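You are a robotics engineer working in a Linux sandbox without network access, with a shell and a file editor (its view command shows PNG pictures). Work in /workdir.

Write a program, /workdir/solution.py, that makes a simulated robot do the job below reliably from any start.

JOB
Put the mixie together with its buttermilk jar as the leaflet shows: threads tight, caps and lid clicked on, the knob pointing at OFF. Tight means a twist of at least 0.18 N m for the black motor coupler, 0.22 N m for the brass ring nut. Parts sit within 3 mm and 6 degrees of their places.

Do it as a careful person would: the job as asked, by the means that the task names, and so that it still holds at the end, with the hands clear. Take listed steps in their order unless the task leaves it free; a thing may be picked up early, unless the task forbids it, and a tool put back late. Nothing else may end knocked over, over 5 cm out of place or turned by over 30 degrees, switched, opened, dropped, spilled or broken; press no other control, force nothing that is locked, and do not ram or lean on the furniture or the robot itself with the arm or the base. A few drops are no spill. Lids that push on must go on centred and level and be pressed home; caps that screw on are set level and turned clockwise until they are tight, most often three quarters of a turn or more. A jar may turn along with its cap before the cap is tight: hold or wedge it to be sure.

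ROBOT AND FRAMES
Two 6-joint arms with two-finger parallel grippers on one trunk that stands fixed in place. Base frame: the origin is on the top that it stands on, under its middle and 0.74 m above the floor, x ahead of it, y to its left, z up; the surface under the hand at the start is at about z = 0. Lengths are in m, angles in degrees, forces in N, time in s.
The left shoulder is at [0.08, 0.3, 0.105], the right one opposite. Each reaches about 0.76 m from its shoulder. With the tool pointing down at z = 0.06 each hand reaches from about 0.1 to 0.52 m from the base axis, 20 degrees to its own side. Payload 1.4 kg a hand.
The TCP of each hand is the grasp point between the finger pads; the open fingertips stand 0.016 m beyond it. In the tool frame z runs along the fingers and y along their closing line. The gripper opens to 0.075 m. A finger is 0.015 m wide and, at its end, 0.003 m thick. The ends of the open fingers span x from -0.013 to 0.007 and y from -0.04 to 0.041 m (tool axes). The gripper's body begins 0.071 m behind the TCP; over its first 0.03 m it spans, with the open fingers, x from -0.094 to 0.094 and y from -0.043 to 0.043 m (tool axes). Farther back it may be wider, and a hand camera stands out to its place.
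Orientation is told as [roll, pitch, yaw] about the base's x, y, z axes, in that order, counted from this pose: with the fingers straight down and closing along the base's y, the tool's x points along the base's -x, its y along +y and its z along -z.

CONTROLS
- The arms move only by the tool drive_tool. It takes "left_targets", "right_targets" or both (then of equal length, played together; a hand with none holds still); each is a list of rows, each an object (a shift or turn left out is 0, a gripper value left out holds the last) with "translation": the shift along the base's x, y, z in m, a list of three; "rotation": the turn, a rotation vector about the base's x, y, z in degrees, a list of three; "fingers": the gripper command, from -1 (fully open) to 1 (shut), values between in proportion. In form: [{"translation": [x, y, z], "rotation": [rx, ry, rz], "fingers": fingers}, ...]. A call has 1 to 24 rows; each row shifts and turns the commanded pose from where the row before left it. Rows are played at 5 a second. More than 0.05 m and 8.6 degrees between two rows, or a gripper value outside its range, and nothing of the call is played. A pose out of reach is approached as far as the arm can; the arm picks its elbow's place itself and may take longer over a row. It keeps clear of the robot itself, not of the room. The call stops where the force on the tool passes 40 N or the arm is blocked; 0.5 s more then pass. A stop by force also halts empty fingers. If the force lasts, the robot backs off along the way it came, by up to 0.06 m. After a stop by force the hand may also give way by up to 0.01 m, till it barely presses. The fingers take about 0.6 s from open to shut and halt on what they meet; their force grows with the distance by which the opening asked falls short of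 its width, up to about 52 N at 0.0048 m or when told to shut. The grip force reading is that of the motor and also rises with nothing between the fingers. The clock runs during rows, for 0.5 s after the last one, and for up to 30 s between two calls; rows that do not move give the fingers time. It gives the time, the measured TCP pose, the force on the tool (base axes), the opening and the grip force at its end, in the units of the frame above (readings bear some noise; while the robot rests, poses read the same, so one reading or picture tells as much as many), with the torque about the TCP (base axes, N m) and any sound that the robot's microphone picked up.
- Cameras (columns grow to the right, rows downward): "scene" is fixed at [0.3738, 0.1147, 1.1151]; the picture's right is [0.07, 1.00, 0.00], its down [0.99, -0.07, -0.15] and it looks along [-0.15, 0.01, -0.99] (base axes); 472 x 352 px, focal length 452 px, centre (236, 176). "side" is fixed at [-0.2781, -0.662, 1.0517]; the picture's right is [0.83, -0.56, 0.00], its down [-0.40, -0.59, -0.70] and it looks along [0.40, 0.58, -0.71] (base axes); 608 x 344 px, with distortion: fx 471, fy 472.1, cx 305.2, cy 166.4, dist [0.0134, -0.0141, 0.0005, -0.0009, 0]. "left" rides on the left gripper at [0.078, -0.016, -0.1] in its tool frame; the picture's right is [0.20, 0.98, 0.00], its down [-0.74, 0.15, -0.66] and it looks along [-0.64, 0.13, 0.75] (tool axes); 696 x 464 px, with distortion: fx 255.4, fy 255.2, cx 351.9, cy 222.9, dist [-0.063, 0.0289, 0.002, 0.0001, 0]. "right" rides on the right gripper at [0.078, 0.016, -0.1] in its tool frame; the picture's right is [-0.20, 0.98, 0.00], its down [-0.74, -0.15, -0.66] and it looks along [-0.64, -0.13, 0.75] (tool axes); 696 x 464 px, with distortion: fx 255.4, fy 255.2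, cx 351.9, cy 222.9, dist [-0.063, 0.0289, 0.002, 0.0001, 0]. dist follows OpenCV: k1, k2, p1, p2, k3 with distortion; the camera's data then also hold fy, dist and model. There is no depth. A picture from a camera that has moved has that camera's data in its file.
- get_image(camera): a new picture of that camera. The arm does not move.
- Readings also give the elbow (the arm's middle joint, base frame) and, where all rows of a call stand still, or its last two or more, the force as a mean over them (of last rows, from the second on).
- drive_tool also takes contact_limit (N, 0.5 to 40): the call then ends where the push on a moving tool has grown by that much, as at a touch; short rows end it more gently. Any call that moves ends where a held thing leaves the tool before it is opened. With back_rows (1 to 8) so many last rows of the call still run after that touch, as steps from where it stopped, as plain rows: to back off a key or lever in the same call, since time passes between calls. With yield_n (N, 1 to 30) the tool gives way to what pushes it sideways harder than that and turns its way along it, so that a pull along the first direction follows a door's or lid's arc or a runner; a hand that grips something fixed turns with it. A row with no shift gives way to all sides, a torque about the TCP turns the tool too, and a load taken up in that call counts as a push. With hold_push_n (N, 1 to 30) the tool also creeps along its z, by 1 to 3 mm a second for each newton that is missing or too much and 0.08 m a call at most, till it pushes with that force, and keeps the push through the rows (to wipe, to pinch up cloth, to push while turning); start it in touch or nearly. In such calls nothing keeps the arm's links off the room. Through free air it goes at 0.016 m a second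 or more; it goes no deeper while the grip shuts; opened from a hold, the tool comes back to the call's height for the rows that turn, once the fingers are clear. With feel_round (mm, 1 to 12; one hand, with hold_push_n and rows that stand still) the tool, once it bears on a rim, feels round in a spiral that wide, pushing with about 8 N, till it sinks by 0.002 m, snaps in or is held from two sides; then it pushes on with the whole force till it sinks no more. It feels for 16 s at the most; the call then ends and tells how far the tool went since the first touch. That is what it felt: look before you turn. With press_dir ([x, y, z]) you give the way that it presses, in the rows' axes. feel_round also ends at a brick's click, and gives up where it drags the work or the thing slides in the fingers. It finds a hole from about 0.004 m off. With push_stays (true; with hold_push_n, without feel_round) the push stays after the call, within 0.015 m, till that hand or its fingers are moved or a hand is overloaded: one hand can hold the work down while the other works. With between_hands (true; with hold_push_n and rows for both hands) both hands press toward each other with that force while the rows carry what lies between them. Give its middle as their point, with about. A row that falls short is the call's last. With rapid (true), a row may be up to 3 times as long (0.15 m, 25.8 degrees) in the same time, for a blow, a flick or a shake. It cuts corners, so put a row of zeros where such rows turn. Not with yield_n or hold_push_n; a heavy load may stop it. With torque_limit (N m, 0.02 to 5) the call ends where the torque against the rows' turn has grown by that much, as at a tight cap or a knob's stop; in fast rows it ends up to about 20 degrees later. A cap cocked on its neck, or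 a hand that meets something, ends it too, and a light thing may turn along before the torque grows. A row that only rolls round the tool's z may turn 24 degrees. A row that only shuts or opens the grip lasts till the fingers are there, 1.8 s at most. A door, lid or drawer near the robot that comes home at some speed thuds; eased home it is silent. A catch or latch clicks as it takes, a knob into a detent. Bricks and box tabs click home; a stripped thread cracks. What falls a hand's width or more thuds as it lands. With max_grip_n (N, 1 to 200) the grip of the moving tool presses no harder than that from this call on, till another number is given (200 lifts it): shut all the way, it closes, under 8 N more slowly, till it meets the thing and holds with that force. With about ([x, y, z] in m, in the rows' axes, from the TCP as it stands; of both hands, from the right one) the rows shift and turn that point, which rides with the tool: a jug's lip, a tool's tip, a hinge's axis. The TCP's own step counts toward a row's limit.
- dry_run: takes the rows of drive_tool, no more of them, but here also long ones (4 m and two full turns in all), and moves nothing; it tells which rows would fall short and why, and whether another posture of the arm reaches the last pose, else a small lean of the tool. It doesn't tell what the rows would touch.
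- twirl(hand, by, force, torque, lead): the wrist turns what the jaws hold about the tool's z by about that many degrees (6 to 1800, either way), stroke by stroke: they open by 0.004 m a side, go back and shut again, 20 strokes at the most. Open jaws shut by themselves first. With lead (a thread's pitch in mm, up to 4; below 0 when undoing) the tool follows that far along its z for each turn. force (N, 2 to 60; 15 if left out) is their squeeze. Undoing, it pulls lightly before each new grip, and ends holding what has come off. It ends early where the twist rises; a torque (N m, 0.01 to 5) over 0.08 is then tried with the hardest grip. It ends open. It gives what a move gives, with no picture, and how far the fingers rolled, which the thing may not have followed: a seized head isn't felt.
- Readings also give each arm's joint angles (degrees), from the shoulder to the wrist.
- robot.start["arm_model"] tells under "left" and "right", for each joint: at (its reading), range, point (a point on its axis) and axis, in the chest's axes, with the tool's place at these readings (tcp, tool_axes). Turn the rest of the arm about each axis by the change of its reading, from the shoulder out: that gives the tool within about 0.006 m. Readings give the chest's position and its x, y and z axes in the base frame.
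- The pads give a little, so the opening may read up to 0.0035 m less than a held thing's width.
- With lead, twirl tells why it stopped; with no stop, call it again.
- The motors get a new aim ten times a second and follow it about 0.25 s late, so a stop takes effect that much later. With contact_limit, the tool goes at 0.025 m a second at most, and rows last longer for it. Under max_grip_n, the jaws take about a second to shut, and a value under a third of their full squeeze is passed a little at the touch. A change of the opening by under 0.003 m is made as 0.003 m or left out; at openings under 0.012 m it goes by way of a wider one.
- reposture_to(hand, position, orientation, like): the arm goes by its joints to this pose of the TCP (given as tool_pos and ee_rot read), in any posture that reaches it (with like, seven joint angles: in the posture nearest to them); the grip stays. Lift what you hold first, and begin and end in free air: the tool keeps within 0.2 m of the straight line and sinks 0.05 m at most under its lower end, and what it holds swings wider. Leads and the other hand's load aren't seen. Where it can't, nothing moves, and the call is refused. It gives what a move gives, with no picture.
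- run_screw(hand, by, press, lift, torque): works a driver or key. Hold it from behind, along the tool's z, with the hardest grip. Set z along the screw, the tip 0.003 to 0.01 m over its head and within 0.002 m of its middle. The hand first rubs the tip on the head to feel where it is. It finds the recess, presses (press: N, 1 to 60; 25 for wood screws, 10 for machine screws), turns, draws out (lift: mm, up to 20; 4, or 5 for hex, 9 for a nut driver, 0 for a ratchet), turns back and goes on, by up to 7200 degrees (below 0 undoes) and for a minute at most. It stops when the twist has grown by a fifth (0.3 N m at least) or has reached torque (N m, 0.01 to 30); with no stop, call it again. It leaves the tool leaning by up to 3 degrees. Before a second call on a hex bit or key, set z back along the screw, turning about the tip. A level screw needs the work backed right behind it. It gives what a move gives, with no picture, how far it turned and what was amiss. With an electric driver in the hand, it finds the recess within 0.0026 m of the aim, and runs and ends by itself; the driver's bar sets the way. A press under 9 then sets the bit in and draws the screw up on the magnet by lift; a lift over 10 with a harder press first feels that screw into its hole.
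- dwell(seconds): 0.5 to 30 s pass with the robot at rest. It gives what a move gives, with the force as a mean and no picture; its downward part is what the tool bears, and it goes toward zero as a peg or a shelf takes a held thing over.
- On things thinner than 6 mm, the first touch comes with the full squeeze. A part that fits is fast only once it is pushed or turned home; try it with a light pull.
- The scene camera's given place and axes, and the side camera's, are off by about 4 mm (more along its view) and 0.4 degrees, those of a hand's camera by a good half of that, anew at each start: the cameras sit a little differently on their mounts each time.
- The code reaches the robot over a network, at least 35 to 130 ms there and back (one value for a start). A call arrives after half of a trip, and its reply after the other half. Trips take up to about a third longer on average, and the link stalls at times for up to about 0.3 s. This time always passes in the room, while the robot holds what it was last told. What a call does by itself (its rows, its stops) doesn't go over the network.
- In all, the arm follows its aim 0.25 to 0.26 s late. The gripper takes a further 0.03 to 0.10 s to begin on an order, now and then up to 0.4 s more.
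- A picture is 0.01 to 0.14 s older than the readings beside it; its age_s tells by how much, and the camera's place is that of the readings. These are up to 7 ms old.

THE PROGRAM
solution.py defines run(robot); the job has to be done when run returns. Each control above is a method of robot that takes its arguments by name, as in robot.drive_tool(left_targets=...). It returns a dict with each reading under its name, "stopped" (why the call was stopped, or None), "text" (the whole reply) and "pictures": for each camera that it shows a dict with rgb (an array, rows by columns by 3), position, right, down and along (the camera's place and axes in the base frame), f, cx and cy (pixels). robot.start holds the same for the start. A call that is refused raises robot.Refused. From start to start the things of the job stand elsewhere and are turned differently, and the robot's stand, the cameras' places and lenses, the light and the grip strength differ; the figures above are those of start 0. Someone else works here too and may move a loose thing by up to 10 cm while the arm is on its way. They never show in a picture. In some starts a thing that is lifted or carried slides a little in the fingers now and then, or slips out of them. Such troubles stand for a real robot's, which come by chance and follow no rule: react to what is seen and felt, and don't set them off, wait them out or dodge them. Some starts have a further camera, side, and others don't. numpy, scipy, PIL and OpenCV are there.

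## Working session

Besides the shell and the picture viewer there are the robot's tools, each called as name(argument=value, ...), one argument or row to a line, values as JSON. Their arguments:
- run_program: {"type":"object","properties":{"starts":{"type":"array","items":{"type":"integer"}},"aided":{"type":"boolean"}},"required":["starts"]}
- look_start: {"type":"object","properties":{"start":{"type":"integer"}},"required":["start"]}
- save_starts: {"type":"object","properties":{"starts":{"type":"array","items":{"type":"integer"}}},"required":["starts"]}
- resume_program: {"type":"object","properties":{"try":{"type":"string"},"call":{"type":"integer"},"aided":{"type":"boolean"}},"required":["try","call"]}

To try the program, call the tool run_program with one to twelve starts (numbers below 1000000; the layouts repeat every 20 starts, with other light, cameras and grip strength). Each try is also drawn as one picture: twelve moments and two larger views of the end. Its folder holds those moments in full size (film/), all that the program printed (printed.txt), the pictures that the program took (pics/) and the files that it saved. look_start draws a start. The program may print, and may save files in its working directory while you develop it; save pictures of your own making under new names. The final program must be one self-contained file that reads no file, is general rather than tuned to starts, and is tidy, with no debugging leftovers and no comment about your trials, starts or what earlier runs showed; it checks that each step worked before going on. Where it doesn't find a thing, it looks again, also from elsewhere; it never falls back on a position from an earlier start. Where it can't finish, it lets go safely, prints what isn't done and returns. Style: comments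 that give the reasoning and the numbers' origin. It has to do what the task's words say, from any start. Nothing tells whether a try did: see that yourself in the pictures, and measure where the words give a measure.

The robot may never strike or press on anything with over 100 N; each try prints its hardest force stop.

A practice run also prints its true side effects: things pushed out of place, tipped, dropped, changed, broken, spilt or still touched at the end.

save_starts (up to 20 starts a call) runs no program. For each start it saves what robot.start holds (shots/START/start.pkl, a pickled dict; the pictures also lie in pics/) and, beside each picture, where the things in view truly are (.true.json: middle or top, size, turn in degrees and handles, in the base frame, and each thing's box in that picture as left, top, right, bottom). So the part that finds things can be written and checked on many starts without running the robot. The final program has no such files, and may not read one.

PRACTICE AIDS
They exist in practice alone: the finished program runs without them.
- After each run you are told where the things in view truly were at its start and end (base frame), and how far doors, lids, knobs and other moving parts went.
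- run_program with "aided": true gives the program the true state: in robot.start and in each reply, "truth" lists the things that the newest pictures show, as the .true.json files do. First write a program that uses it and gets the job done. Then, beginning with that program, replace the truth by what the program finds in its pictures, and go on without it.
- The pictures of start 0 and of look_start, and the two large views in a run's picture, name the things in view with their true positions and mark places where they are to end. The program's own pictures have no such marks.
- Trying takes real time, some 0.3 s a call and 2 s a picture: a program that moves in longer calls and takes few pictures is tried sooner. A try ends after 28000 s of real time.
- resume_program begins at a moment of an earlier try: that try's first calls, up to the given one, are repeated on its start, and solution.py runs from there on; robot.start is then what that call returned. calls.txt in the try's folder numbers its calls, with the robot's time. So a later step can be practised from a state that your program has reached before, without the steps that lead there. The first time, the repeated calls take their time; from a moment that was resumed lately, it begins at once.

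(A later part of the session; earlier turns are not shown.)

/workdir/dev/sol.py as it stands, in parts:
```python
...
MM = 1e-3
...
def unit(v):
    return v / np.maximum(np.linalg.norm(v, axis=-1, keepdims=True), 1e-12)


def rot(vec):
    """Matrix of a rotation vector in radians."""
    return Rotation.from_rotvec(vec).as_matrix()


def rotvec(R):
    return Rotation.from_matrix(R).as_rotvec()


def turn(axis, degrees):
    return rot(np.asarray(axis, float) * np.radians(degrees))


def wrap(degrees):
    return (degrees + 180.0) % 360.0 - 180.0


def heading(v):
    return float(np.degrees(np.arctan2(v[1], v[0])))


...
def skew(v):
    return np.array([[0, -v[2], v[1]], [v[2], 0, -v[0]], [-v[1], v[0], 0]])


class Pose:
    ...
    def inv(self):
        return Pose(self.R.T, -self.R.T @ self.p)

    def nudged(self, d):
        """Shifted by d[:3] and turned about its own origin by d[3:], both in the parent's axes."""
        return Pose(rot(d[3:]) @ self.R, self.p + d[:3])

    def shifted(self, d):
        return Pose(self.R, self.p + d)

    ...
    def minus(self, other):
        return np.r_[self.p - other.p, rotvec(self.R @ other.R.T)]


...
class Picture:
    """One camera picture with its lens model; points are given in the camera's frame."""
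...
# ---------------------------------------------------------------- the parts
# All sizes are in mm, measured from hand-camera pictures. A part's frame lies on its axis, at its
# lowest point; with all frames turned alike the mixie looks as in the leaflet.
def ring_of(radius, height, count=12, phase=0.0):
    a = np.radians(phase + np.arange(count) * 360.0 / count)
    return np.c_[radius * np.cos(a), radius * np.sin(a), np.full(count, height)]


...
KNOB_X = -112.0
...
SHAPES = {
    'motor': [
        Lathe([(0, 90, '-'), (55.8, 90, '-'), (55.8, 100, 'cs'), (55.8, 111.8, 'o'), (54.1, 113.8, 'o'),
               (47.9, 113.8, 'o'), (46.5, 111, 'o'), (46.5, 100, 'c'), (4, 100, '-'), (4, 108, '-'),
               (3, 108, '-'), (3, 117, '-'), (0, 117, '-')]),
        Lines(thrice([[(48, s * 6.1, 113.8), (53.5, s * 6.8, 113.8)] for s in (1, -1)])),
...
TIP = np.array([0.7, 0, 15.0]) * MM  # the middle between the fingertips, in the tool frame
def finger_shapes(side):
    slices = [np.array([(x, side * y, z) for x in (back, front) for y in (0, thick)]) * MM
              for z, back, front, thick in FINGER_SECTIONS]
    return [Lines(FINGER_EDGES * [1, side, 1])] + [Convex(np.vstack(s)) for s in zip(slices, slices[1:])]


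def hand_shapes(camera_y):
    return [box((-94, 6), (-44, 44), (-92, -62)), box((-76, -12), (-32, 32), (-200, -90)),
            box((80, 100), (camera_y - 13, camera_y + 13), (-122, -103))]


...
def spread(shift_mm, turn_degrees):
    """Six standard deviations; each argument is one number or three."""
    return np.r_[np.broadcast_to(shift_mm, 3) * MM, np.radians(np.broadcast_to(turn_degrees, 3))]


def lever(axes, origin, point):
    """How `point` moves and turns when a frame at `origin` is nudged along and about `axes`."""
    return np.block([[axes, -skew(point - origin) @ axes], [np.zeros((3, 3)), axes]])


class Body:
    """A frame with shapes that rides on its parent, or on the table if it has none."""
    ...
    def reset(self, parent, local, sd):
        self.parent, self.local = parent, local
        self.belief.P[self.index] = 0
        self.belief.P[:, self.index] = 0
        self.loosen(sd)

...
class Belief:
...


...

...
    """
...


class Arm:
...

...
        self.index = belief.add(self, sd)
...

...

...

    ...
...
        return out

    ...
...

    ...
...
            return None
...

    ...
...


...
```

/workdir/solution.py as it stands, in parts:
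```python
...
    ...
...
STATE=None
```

```bash
cd /workdir; cat > src/p4_arm.py <<'EOF'


# ---------------------------------------------------------------- the arms

DOWN = np.diag([-1.0, 1.0, -1.0])  # the tool's axes at roll, pitch and yaw zero
FULL_GAP = 75 * MM
# Fitted to calibration pictures: how far each joint gives per N m of weight, and half its play.
SAG = np.radians([0, 0.06, 0.08, 0.22, 0.35, 0.35])
PLAY = np.radians([0.12, 0.04, 0.04, 0, 0.04, 0])


class Failed(Exception):
    """A step did not work."""


def hand_at(tip, yaw, lean):
    """Tool pose with the fingertips at `tip`, pointing `lean` degrees off the vertical toward `yaw`.

    The closing line stays level, so the pads lie flat on an upright part at any lean.
    """
    R = turn(Z, yaw) @ turn(Y, -lean) @ DOWN
    return Pose(R, tip - R @ TIP)


class Arm:
    """Kinematics and error model of one arm. `pose()` is where the tool truly is."""

    def __init__(self, belief, start, side):
        self.belief, self.side = belief, side
        model = start['arm_model'][side]
        chest = Pose(np.array(start['chest axes']).T, start['chest position'])
        self.used = [i for i, axis in enumerate(model['axis']) if any(axis)]
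        self.axes = unit(np.array(model['axis'])[self.used]) @ chest.R.T
        self.points = chest(np.array(model['point'])[self.used])
        self.q0 = np.radians(model['at'])[self.used]
        self.tool0 = chest @ Pose(rot(rotvec(np.array(model['tool_axes']).T)), model['tcp'])
        self.limits = np.radians(np.array(model['range'])[self.used] + [1.5, -1.5])
        self.limits[2, 0] = np.radians(24)  # rows fall short before the elbow is straight
        # Errors: joint zeros, sag, joint scale, a passing rest that fades as the arm moves, and
        # the seat of each joint on the link before it.
        self.passing = np.radians([0.07, 0.05, 0.05, 0.06, 0.08, 0.08])
        sd = np.r_[np.radians([0.5, 0.6, 0.6, 1.8, 1.5, 2.8]), np.radians([0.001, 0.02, 0.02, 0.1, 0.1, 0.1]),
                   [0.003] * 6, self.passing, spread([5, 2.5, 1.5], 0.25), np.tile(spread(0.8, 0.12), 5)]
        self.errors = np.zeros(len(sd))
        self.index = belief.add(self, sd)
        self.q, self.slack, self.cache = self.q0, np.zeros(6), None
        self.gap, self.held = FULL_GAP, None
        self.command = self.read = self.tool_reading(start)
        self.mount = self.read.inv() @ Picture(start['pictures'][side]).given
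        self.camera = Body(belief, 'camera', [], self, self.mount, spread(2.3, 0.15))
        self.hand = Body(belief, 'hand', hand_shapes(self.mount.p[1] / MM), self, Pose(), spread(0, 0))
        self.fingers = [Body(belief, 'finger', finger_shapes(s), self, Pose(), spread(0, 0)) for s in (1, -1)]
        self.take(start)

    def tool_reading(self, reply):
        R = Rotation.from_euler('xyz', reply[self.side + '_ee_rot'], degrees=True).as_matrix()
        return Pose(R @ DOWN, reply[self.side + '_tool_pos'])

    def take(self, reply):
        self.gap = reply[self.side + '_finger_gap']
        self.force = np.array(reply[self.side + '_wrist_force'])
        self.torque = np.array(reply[self.side + '_ft_torque'])
        for finger, s in zip(self.fingers, (1, -1)):
            finger.local = Pose(None, Y * s * self.gap / 2)
        self.arrive(self.tool_reading(reply), np.radians(reply[self.side + '_joint angles'])[self.used])

    def arrive(self, read, near):
        q = self.solve(read, near, lambda q: (self.nominal(q), self.twists(q)))
        fade = np.exp(-np.abs(q - self.q).sum() / np.radians(25) - 0.03)
        self.slack, self.q, self.read, self.cache = self.slack_at(q), q, read, None
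        i = np.arange(18, 24) + self.index.start
        self.errors[18:24] *= fade
        self.belief.P[i] *= fade
        self.belief.P[:, i] *= fade
        self.belief.P[i, i] += (1 - fade ** 2) * self.passing ** 2

    def slack_at(self, q):
        return np.clip(self.slack + 0.5 * (q - self.q), -PLAY, PLAY)

    def links(self, q):
        """Rigid motion (R, t) of each link away from its place in the arm model; q may be a batch."""
        R, t, out = np.broadcast_to(np.eye(3), q.shape[:-1] + (3, 3)), 0.0, []
        for j, (axis, point) in enumerate(zip(self.axes, self.points)):
            K, a = skew(axis), (q[..., j] - self.q0[j])[..., None, None]
            following = R @ (np.eye(3) + np.sin(a) * K + (1 - np.cos(a)) * (K @ K))
            R, t = following, t + (R - following) @ point
            out.append((R, t))
        return out

    def nominal(self, q):
        return Pose(*self.links(q)[-1]) @ self.tool0

    def joints(self, q):
        links = self.links(q)
        return (np.array([R @ a for (R, _), a in zip(links, self.axes)]),
                np.array([R @ p + t for (R, t), p in zip(links, self.points)]),
                links[-1][0] @ self.tool0.p + links[-1][1], [np.eye(3)] + [R for R, _ in links[:-1]])

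    def twists(self, q):
        axes, points, tcp, _ = self.joints(q)
        return np.c_[np.cross(axes, tcp - points), axes].T

    def model(self, q):
        """The true tool pose at these joint readings, and how it changes with the errors."""
        axes, p, tcp, seats = self.joints(q)
        twists = np.c_[np.cross(axes, tcp - p), axes].T
        # Rough masses (kg) beyond each joint; the sag figures were fitted with the same ones.
        mass = np.array([0, 1.5, 1.0, 0.45, 0.4, 0.78])
        middles = np.array([p[0], (p[1] + p[2]) / 2, (p[2] + p[3]) / 2, p[4], p[5], 0.65 * p[5] + 0.35 * tcp])
        torque = np.array([np.cross(mass[j:] @ (middles[j:] - p[j]), -9.81 * Z) @ axes[j] for j in range(6)])
        zero, sag, scale, passing = self.errors[:24].reshape(4, 6)
        seating = np.hstack([lever(R, point, tcp) for R, point in zip(seats, p)])
        bent = q + zero + (SAG + sag) * torque + scale * (q - self.q0) + passing - self.slack_at(q)
        return (self.nominal(bent).nudged(seating @ self.errors[24:]),
                np.c_[twists, twists * torque, twists * (q - self.q0), twists, seating])

    def state(self):
        self.cache = self.cache or self.model(self.q)
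        return self.cache

    def pose(self):
        return self.state()[0]

    def tip(self):
        return self.pose()(TIP)

    def jacobian(self, point):
        J = np.zeros((6, len(self.belief.P)))
        J[:, self.index] = lever(np.eye(3), self.pose().p, point) @ self.state()[1]
        return J

    def correct(self, d):
        self.errors, self.cache = self.errors + d, None

    @staticmethod
    def solve(target, q, model):
        for _ in range(40):
            pose, J = model(q)
            miss = target.minus(pose)
            if np.abs(miss).max() < 2e-5:
                break
            step = np.linalg.solve(J[:, :6].T @ J[:, :6] + 1e-6 * np.eye(6), J[:, :6].T @ miss)
            q = q + step / max(1.0, np.abs(step).max() / 0.4)
        return q

    def reach(self, target):
        """Joint readings that put the tool truly at `target`, or None."""
        q = np.radians([0, 15, 90, 60, 90, 0])
        q[0] = np.radians(self.bearing(target.p)) * self.axes[0, 2]
        q = self.solve(target, q, lambda q: (self.nominal(q), self.twists(q)))
        if np.abs(target.minus(self.nominal(q))).max() > 1e-3 or self.beyond(q) > 0.1:
            return None
        q = self.solve(target, q, self.model)
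        return q if self.beyond(q) <= 0 else None

    def beyond(self, q):
        return np.maximum(self.limits[:, 0] - q, q - self.limits[:, 1]).max(-1)

    def bearing(self, point):
        return heading(point - self.points[0])

    def balls(self, q, gap=None, load=True):
        """Middles (for a batch of q) and radii of balls that cover the arm and what it holds."""
        half, eye_y = (self.gap if gap is None else gap) / 2 / MM, self.mount.p[1] / MM
        hand = [(-44, 0, -110, 36), (-44, 0, -155, 36), (88, eye_y, -110, 20), (45, eye_y / 2, -112, 14)]
        for s in (1, -1):
            hand += [(-78, s * 28, -77, 22), (-10, s * 28, -77, 22)]
            hand += [(x, s * (half + y), z, r) for x, y, z, r in (
                (1, 0, 10, 6), (-5, 0, -2, 10), (-10, 2, -20, 15), (-4, 10, -52, 15), (-38, 8, -38, 15),
                (-75, 10, -64, 16))]
        hand = np.array(hand) * MM
        if self.held and load:
            radius, height = self.held.shapes[0][0].rz.max(0)
            rim = np.vstack([ring_of(max(radius - 0.01, 0), z, 6) for z in (0.005, height - 0.005)]
                            + [offset.p for _, offset in self.held.shapes[2:]])
            hand = np.vstack([hand, np.c_[self.held.local(rim), np.full(len(rim), 0.011)]])
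        links, p = self.links(q), self.points
        groups = [(1, [(p[1] + p[2]) / 2, p[2]], [0.045, 0.055]), (2, np.linspace(p[2], p[3], 5)[1:], [0.042] * 4),
                  (3, [p[4]], [0.042]), (4, [p[5]], [0.038]), (5, self.tool0(hand[:, :3]), hand[:, 3])]
        middles = [np.array(c) @ np.swapaxes(links[j][0], -1, -2) + links[j][1][..., None, :] for j, c, _ in groups]
        return np.concatenate(middles, -2), np.hstack([r for _, _, r in groups])
EOF
cat > src/p5_bench.py <<'EOF'


# ---------------------------------------------------------------- moving and looking

ROOM = 25 * MM  # kept free round a travelling arm; it trails and sags by up to 10 mm


class Bench:
    """The robot and the things round it: safe moves, and looks that keep the belief right."""

    def __init__(self, robot):
        self.robot = robot
        self.belief = Belief()
        self.left, self.right = self.arms = [Arm(self.belief, robot.start, side) for side in ('left', 'right')]
        self.parts = {}

    def add(self, name, pose, sd):
        if name in self.parts:
            self.parts[name].reset(None, pose, sd)
        else:
            self.parts[name] = Body(self.belief, name, SHAPES[name], None, pose, sd)

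    def other(self, arm):
        return self.right if arm is self.left else self.left

    # ---- looking

    def snap(self, arm):
        picture = Picture(self.robot.get_image(camera=arm.side)['pictures'][arm.side], arm.camera, arm.fingers)
        arm.arrive(picture.given @ arm.mount.inv(), arm.q)
        return picture

    def solids(self):
        return list(self.parts.values()) + [body for arm in self.arms for body in [arm.hand] + arm.fingers]

    def look(self, arms, names):
        self.pictures = [self.snap(arm) for arm in arms]
        return self.belief.fit(self.pictures, [self.parts[name] for name in names], self.solids())

    # ---- free room

    def posts(self, ignore=()):
        """Upright cylinders (x, y, radius, top) that cover all that stands on the table."""
        posts = [(0, 0, 0.06, 2.0)]  # the trunk
        for name, part in self.parts.items():
            if name in ignore or part.parent in self.arms:
                continue
            pose = part.pose()
            radius, height = part.shapes[0][0].rz.max(0) / MM
            own = {'motor': [(0, 0, 96, 45), (0, 0, 86, 98), (0, 0, 56, 117), (KNOB_X, 0, 48, 45)],
                   'jar': [(0, 0, 60, 68), (0, -72, 12, 56), (0, -92, 12, 56)],
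                   'foot': [(0, 0, 52, 47), (0, 0, 15, 65)], 'spindle': [(0, 0, 16, 15), (0, 0, 5, 76)],
                   'lid': [(0, 0, 62, 13), (0, 0, 17, 27)]}.get(name, [(0, 0, radius, height)])
            for x, y, r, top in np.array(own) * MM:
                p = pose([x, y, top])
                posts.append((p[0], p[1], r, p[2]))
        return np.array(posts)

    def clearance(self, arm, q, posts, others=None, **shape):
        """Free room round the arm for a batch of joint readings."""
        c, r = arm.balls(q, **shape)
        side = np.hypot(c[..., :1] - posts[:, 0], c[..., 1:2] - posts[:, 1]) - posts[:, 2]
        over = c[..., 2:] - posts[:, 3]
        free = (np.hypot(np.maximum(side, 0), np.maximum(over, 0)) + np.minimum(np.maximum(side, over), 0)).min(-1)
        # The table, and the leaflet that leans on the wall beyond the trays.
        free = np.minimum(free, np.minimum(c[..., 2], 0.87 * (0.555 - c[..., 0]) + 0.49 * np.minimum(c[..., 2], 0.25)))
        oc, orad = self.other(arm).balls(np.array(others or [self.other(arm).q]))
        orad, oc = np.tile(orad, len(oc)), oc.reshape(-1, 3)
        apart = np.sqrt(np.maximum((c * c).sum(-1)[..., None] + (oc * oc).sum(-1) - 2 * c @ oc.T, 0)) - orad
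        return (np.minimum(free, apart.min(-1)) - r).min(-1)

    def minimise(self, cost, start, sd, count, rounds):
        """Random search that narrows down round its best tries."""
        best = np.array([start])
        for k in range(rounds):
            tries = best[self.belief.random.integers(len(best), size=count)]
            if k < 2:
                tries = tries + self.belief.random.normal(size=tries.shape) * sd / (1 + k)
            else:
                a, b = (best[self.belief.random.integers(len(best), size=count)] for _ in range(2))
                tries = tries + 0.6 * (a - b) + self.belief.random.normal(size=tries.shape) * sd * 0.7 ** (k + 2)
            tries = np.concatenate([best, tries])
            best = tries[np.argsort(cost(tries))[:count // 8]]
        return best[0]

    def route(self, arm, goal):
        """Joint readings along a way to `goal` that keeps clear of everything."""
        posts = self.posts()
        ends = np.array([arm.q, goal])
        f = np.linspace(0, 1, 25)[:, None]
        blend = np.hstack([(1 - f) ** 3, 3 * f * (1 - f) ** 2, 3 * f * f * (1 - f), f ** 3])
        at_ends = self.clearance(arm, ends, posts) - 2 * MM
        tips = [arm.nominal(q).p for q in ends]

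        def paths(vias):
            q = blend[:, [0, 3]] @ ends + blend[:, 1:3] @ vias
            return np.clip(q, np.minimum(arm.limits[:, 0], arm.q), np.maximum(arm.limits[:, 1], arm.q))

        def lack(q):
            R, t = arm.links(q)[-1]
            tcp = R @ arm.tool0.p + t
            wanted = np.minimum(*(c + 0.3 * np.linalg.norm(tcp - p, axis=-1) for c, p in zip(at_ends, tips)))
            return np.maximum(np.minimum(wanted, ROOM) - self.clearance(arm, q, posts), 0)

        def cost(vias):
            q = paths(vias)
            return np.linalg.norm(np.diff(q, axis=1), axis=-1).sum(1) + 60 * lack(q).sum(1)

        vias = np.linspace(*ends, 4)[1:3]
        for width in (1, 1.6, 2.5):
            if lack(paths(vias)).max() > (0 if width == 1 else 4 * MM):
                vias = self.minimise(cost, vias, width * np.radians([10, 20, 20, 25, 8, 8]), 48, 7)
        if lack(paths(vias)).max() > 15 * MM:
            raise Failed(f'no clear way for the {arm.side} arm')
        return paths(vias)

    # ---- moving

    def play(self, arm, rows, **options):
        reply = self.robot.drive_tool(**{arm.side + '_targets': rows}, **options)
        for each in self.arms:
            each.take(reply)
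        return reply

    def drive(self, arm, readings, gap=None, still=2, step=30 * MM, **options):
        """Command the tool through these poses, given as they would be read.

        Two still rows at the end let the soft joints settle to about 1 mm.
        """
        rows = []
        for pose in readings:
            d = pose.minus(arm.command)
            n = int(max(np.linalg.norm(d[:3]) / step, np.linalg.norm(d[3:]) / np.radians(8.4))) + 1
            rows += [{'translation': (d[:3] / n).tolist(), 'rotation': np.degrees(d[3:] / n).tolist()}] * n
            arm.command = pose
        rows += [{'translation': [0, 0, 0]}] * still
        if gap is not None:
            rows[0] = dict(rows[0], fingers=float(np.clip(1 - 2 * gap / FULL_GAP, -1, 1)))
        for first in range(0, len(rows), 24):
            reply = self.play(arm, rows[first:first + 24], **options)
            if reply['stopped']:
                arm.command = arm.read
                break
        return reply

    def reading_for(self, arm, target):
        q = arm.solve(target, arm.q, arm.model)
        if arm.beyond(q) > np.radians(1.4):
            raise Failed(f'a pose is out of the {arm.side} arm\'s reach')
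        return arm.nominal(q)

    def slide(self, arm, targets, **options):
        """Straight moves through true tool poses."""
        return self.drive(arm, [self.reading_for(arm, target) for target in targets], **options)

    def travel(self, arm, goal, gap=None):
        """Go to joint readings or to a true tool pose, round whatever is in the way."""
        q = arm.reach(goal) if isinstance(goal, Pose) else goal
        if q is None:
            raise Failed(f'a pose is out of the {arm.side} arm\'s reach')
        for _ in range(3):
            poses = [arm.read]
            way = [arm.nominal(k) for k in self.route(arm, q)]
            for pose, following in zip(way[1:], way[2:]):
                d = following.minus(poses[-1])
                if np.linalg.norm(d[:3]) > 30 * MM or np.linalg.norm(d[3:]) > np.radians(8.4):
                    poses.append(pose)
            self.drive(arm, poses[1:] + way[-1:], gap)
            miss = arm.read.minus(arm.command)
            if np.linalg.norm(miss[:3]) < 6 * MM and np.linalg.norm(miss[3:]) < np.radians(2):
                return
            arm.command = arm.read
        raise Failed(f'the {arm.side} arm does not get to where it is sent')

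    def settle(self, arm, target, within=0.5 * MM, tries=6):
        """In free air, work the tool onto a true pose in spite of the joints' stick and slip."""
        self.slide(arm, [target], step=15 * MM)
        for _ in range(tries):
            miss = target.minus(arm.pose())
            if np.hypot(*miss[:2]) < within and abs(miss[2]) < 2 * within and np.abs(miss[3:]).max() < 0.015:
                break
            # Where the command truly stands can't be read; a lasting miss shows that it is off.
            arm.command = arm.command.nudged(-0.6 * miss)
            self.slide(arm, [target])

    def viewpoint(self, arm, target, eye, others=None):
        """Joint readings that put the camera near `eye` with `target` in view beside the fingers."""
        posts = self.posts()
        camera = arm.tool0 @ arm.mount

        def cost(q):
            R, t = arm.links(q)[-1]
            p = R @ camera.p + t
            seen = unit(np.einsum('ki,kij->kj', target - p, R @ camera.R))
            across, down = np.arctan2(seen[:, :2], seen[:, 2:]).T
            lack = np.maximum(ROOM + 8 * MM - self.clearance(arm, q, posts, others), 0)
            return (((p - eye) ** 2).sum(1) / 0.025 ** 2 + (across / 0.4) ** 4 + ((down + 0.46) / 0.06) ** 2
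                    + lack / MM + 300 * np.maximum(arm.beyond(q) + 0.03, 0) + 0.3 * ((q - arm.q) ** 2).sum(1))

        return self.minimise(cost, arm.q, np.radians([30, 30, 30, 40, 30, 60]), 320, 22)
EOF
cat > dev/harness.py <<'EOF'


# ======== DEV HARNESS
import pickle, time, zlib, base64, os, traceback, sys, io
np.set_printoptions(suppress=True, linewidth=200, precision=1)
FULL = {'mixie motor':'motor','grey drip shield':'shield','jar spindle':'spindle','black jar foot':'foot','red seal':'seal','steel mixie jar':'jar','orange spacer':'spacer','wavy whipper':'whipper','black motor coupler':'coupler','brass ring nut':'nut','blue spindle cap':'cap','white jar lid':'lid','red lid stopper':'stopper','speed knob':'knob'}
def true_pose(t):
    n=FULL[t['name']]; R=turn(Z,t['yaw']+90)
    off={'motor':[.03,0,0],'foot':[-.0027,0,0],'jar':[0,.0213,0]}.get(n,[0,0,0])
    return Pose(R,np.r_[t['centre'][:2],t['foot_top_z'][0]]+R@off)
STD=('time','tool_pos','ee_rot','wrist_force','ft_torque','finger_gap','grip_force','joint angles','elbow','chest','joints allow')
class Spy:
    def __init__(s,r): s.r=r; s.start=r.start; s.Refused=r.Refused; s.n=0; s.truth={}; s.note(r.start); s.f=open('calls.log','w'); s.t=0
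    def note(s,o):
        for t in o.get('truth') or []:
            if t['name'] in FULL: s.truth[FULL[t['name']]]=t
    def __getattr__(s,name):
        def f(**kw):
            o=getattr(s.r,name)(**kw); s.n+=1; s.note(o)
            if name=='get_image': s.last=o['pictures'][kw['camera']]; s.f.write(f"{s.n} image {kw['camera']}\n"); return o
            h=kw.get('hand') or ('right' if 'right_targets' in kw else 'left'); rows=kw.get(h+'_targets',[]); s.t=o.get('time',s.t)
            tr=sum((np.array(r.get('translation',[0,0,0])) for r in rows),np.zeros(3))*1e3; ro=sum((np.array(r.get('rotation',[0,0,0])) for r in rows),np.zeros(3))
            ex=' | '.join(l for l in o['text'].split('\n') if not any(k in l.split(':')[0] for k in STD))
            s.line=f"{s.n} t{o.get('time')} {name[:5]} {h[0]} n{len(rows)} {tr} {ro} { {k:v for k,v in kw.items() if 'targets' not in k} or ''} {[round(r['fingers'],2) for r in rows if 'fingers' in r] or ''} -> {np.array(o.get(h+'_tool_pos',0))*1e3} {o.get(h+'_ee_rot')} F{o.get(h+'_wrist_force')} T{o.get(h+'_ft_torque')} g{o.get(h+'_finger_gap',0)*1e3:.1f}/{o.get(h+'_grip_force')} {ex}"
            s.line=' '.join(s.line.split()).replace('[ ','[').replace(' ]',']').replace(', ',' ')
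            s.f.write(s.line+'\n'); s.f.flush()
            return o
        return f
_print=print
def print(*a):
    t=' '.join(' '.join(str(x) for x in a).split(' ')); _print(t)
    if SPY: SPY.f.write('## '+t+'\n'); SPY.f.flush()
def dbg(*a):
    if SPY: SPY.f.write('#  '+' '.join(' '.join(str(x) for x in a).split())+'\n'); SPY.f.flush()
    else: _print(*a)
SPY=None
class _P(pickle.Pickler):
    def persistent_id(s,o):
        if isinstance(o,type) and globals().get(o.__name__) is o and o.__module__==__name__: return o.__name__
        if isinstance(o,Spy): return 'SPY'
        if isinstance(o,Picture): return 'NONE'
NONE=None
class _U(pickle.Unpickler):
    def persistent_load(s,k): return globals()[k]
def dumps(o):
    f=io.BytesIO(); _P(f).dump(o); return zlib.compress(f.getvalue(),1)
def loads(b): return _U(io.BytesIO(zlib.decompress(b))).load()
def tilt(p): return np.degrees(p.R[:2,2])
def show(b,n):
    p=b.parts[n].pose(); s=f'{n} {p.p*1e3} tilt{tilt(p)} yaw {heading(p.R[:,0]):.1f}'
    if 'motor' in b.parts and n!='motor' and p.p[2]>.035: s+=f" rel {(b.parts['motor'].pose().inv()@p).p*1e3}"
    t=SPY.truth.get(n) if SPY else None
    if t: s+=f" TRUE {true_pose(t).p*1e3} top {t['foot_top_z'][1]*1e3:.0f} tilt {t['tilt']} yaw {wrap(t['yaw']+90)}"
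    return s
_snap=Bench.snap
def snap(s,arm):
    p=_snap(s,arm); d=dict(SPY.last); d['rgb']=cv2.imencode('.png',d['rgb'])[1].tobytes(); p.raw=(arm.side,d); return p
Bench.snap=snap
_fit=Belief.fit
def fit(s,pictures,bodies,solids,*a,**k):
    if not SPY: return _fit(s,pictures,bodies,solids,*a,**k)
    pre=dumps(BENCH); t=time.process_time(); before=[b.pose() for b in bodies]
    r=_fit(s,pictures,bodies,solids,*a,**k)
    with open('looks.pkl','ab') as f: pickle.dump(dict(n=SPY.n,pre=pre,pics=[p.raw for p in pictures],names=[b.name for b in bodies],truth=dict(SPY.truth)),f)
    dbg('look',SPY.n,f'{time.process_time()-t:.1f}s',' '.join(f'{n[:4]}:{v:.2f}' for n,v in r.items()),'|',show(BENCH,bodies[0].name))
    return r
Belief.fit=fit
def checkpoint(b,tag):
    open(f'state_{SPY.n}.bin','wb').write(dumps((b,SPY.truth,SPY.n))); dbg('CHECKPOINT',tag,SPY.n,'t',SPY.t,'real',round(time.time()-T0))
def begin(robot,cls):
    global SPY,BENCH,T0
    T0=time.time(); SPY=Spy(robot)
    if STATE:
        BENCH,tr,SPY.n=loads(base64.b64decode(STATE)); SPY.truth={**tr,**SPY.truth}; BENCH.__class__=cls
    else: BENCH=cls(SPY)
    return BENCH
def cheat(b):
    for n,t in SPY.truth.items(): b.add(n,true_pose(t),spread([1,1,.2],[.1,.1,1]))
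def run(robot):
    try: main(robot)
    except Exception: print(traceback.format_exc()[-900:])
    print('real',round(time.time()-T0),'cpu',round(time.process_time()))
EOF
cat > dev/build.sh <<'EOF'
#!/bin/bash
# usage: build.sh exp.py [state.bin]
cd /workdir; cat src/p*.py dev/harness.py > dev/sol.py
(cat dev/sol.py $1; if [ -n "$2" ]; then echo "STATE='$(base64 -w0 $2)'"; else echo "STATE=None"; fi) > solution.py
python3 -c "import solution"
EOF
chmod +x dev/build.sh
cat > dev/e1.py <<'EOF'
def main(robot):
    b=begin(robot,Bench); cheat(b); L,R=b.arms; names=list(b.parts)
    for arm,poses in ((L,[((.38,.3,.17),0,22),((.36,.42,.17),45,25),((.36,.16,.19),-30,25),((.32,.2,.17),-70,20)]),(R,[((.38,-.25,.17),0,22),((.36,-.15,.17),50,25),((.36,-.02,.19),40,35)])):
        for p,yaw,lean in poses:
            b.travel(arm,hand_at(np.array(p),yaw,lean)); b.look([arm],names)
    m=b.parts['motor'].pose()
    b.travel(R,b.viewpoint(R,m([0,0,.115]),m([0,0,.115])+[-.11,-.15,.10],[L.reach(hand_at(m([0,0,.12]),-38,10))])); b.look([R],names)
    # touch tests on the deck
    p=m([-.02,.015,.1])
    b.travel(L,hand_at(p+.04*Z,-38,10),gap=0); b.look(b.arms,names)
    checkpoint(b,'touch')
    def rep(tag): dbg(tag,'tip',(L.tip()-p)*1e3,'read-cmd',(L.read.p-L.command.p)*1e3)
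    for opt in (dict(contact_limit=3),dict(contact_limit=8),dict()):
        b.settle(L,hand_at(p+.012*Z,-38,10)); rep('above')
        b.slide(L,[hand_at(p-.005*Z,-38,10)],step=.002,**opt); rep('down')
        b.drive(L,[],still=5); rep('still'); b.drive(L,[],still=15); rep('still')
        b.drive(L,[L.command.shifted(.02*Z)],still=4); rep('up')
    for n in (3,10,25):
        b.settle(L,hand_at(p+.005*Z,-38,10)); rep('above')
        b.drive(L,[],still=15,hold_push_n=n,press_dir=[0,0,-1]); rep('push')
        b.drive(L,[],still=5); rep('still')
        L.command=L.read; b.drive(L,[L.command.shifted(.02*Z)],still=4); rep('up')
    b.settle(L,hand_at(p+.005*Z,-38,10)); rep('above')
    b.drive(L,[],still=5,hold_push_n=5,feel_round=3,press_dir=[0,0,-1]); rep('feel')
    L.command=L.read; b.drive(L,[L.command.shifted(.02*Z)],still=4); rep('up')
EOF
dev/build.sh dev/e1.py
```

```text
(no output)
```

run_program(
  starts=[9],
  aided=true,
)

```text
start 9: the program ran to its end; ended at 125 s after 67 calls; force stops 0; side effects: none; picture: runs/006_start9/film.png
truly, at the start (base frame, m): mixie motor middle [0.277, 0.11, 0.059], turned -92.0 degrees; grey drip shield middle [0.242, -0.065, 0.008], turned -90.0 degrees; jar spindle middle [0.242, -0.225, 0.042], turned -90.0 degrees; black jar foot middle [0.227, 0.48, 0.037], turned -85.0 degrees; red seal middle [0.223, 0.304, 0.015], turned -85.0 degrees; steel mixie jar middle [0.396, 0.462, 0.038], turned -85.0 degrees; orange spacer middle [0.313, 0.311, 0.016], turned -85.0 degrees; wavy whipper middle [0.332, -0.16, 0.01], turned -90.0 degrees; black motor coupler middle [0.242, -0.145, 0.014], turned -90.0 degrees; brass ring nut middle [0.332, -0.07, 0.01], turned -90.0 degrees;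 blue spindle cap middle [0.332, -0.25, 0.013], turned -90.0 degrees; white jar lid middle [0.442, -0.11, 0.018], turned -90.0 degrees; red lid stopper middle [0.447, -0.26, 0.015], turned -90.0 degrees; speed knob middle [0.408, 0.318, 0.013], turned -85.0 degrees; teal tray middle [0.325, 0.412, 0.011], turned -85.0 degrees; dark green tray middle [0.357, -0.17, 0.007], turned -90.0 degrees
truly, at the end (base frame, m): mixie motor middle [0.277, 0.11, 0.059], turned -92.0 degrees; grey drip shield middle [0.242, -0.065, 0.008], turned -90.0 degrees; jar spindle middle [0.242, -0.225, 0.042], turned -90.0 degrees; black jar foot middle [0.227, 0.48, 0.037], turned -85.0 degrees; red seal middle [0.223, 0.304, 0.015], turned -85.0 degrees; steel mixie jar middle [0.396, 0.462, 0.038], turned -85.0 degrees; orange spacer middle [0.313, 0.311, 0.016], turned -85.0 degrees; wavy whipper middle [0.332, -0.16, 0.01], turned -90.0 degrees; black motor coupler middle [0.242, -0.145, 0.014], turned -90.0 degrees; brass ring nut middle [0.332, -0.07, 0.01], turned -90.0 degrees; blue spindle cap middle [0.332, -0.25, 0.013], turned -90.0 degrees; white jar lid middle [0.442, -0.11, 0.018], turned -90.0 degrees; red lid stopper middle [0.447, -0.26, 0.015], turned -90.0 degrees; speed knob middle [0.408, 0.318, 0.013], turned -85.0 degrees; dark green tray middle [0.357, -0.17, 0.007], turned -90.0 degrees; teal tray middle [0.325, 0.412, 0.011], turned -85.0 degrees
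real 118 cpu 4
```

```bash
cd /workdir; ls; ls src dev; wc -l src/*.py dev/harness.py
```

```text
dev
pics
runs
shots
solution.py
src
start0
dev:
ba.py
build.sh
c0.pkl
c11.pkl
c9.pkl
cam.py
e1.py
gen1.py
harness.py
kin.py
lib0.py
o0
o11
shapes0.py
sol.py
t1.py
t2.py
t3.py
t4.py
t5.py
t6.py
t7.py
t8.py
v1.pkl
v2.pkl
x.pkl

src:
p1_geom.py
p2_parts.py
p3_belief.py
p4_arm.py
p5_bench.py
  224 src/p1_geom.py
   90 src/p2_parts.py
  237 src/p3_belief.py
  181 src/p4_arm.py
  200 src/p5_bench.py
   82 dev/harness.py
 1014 total
```

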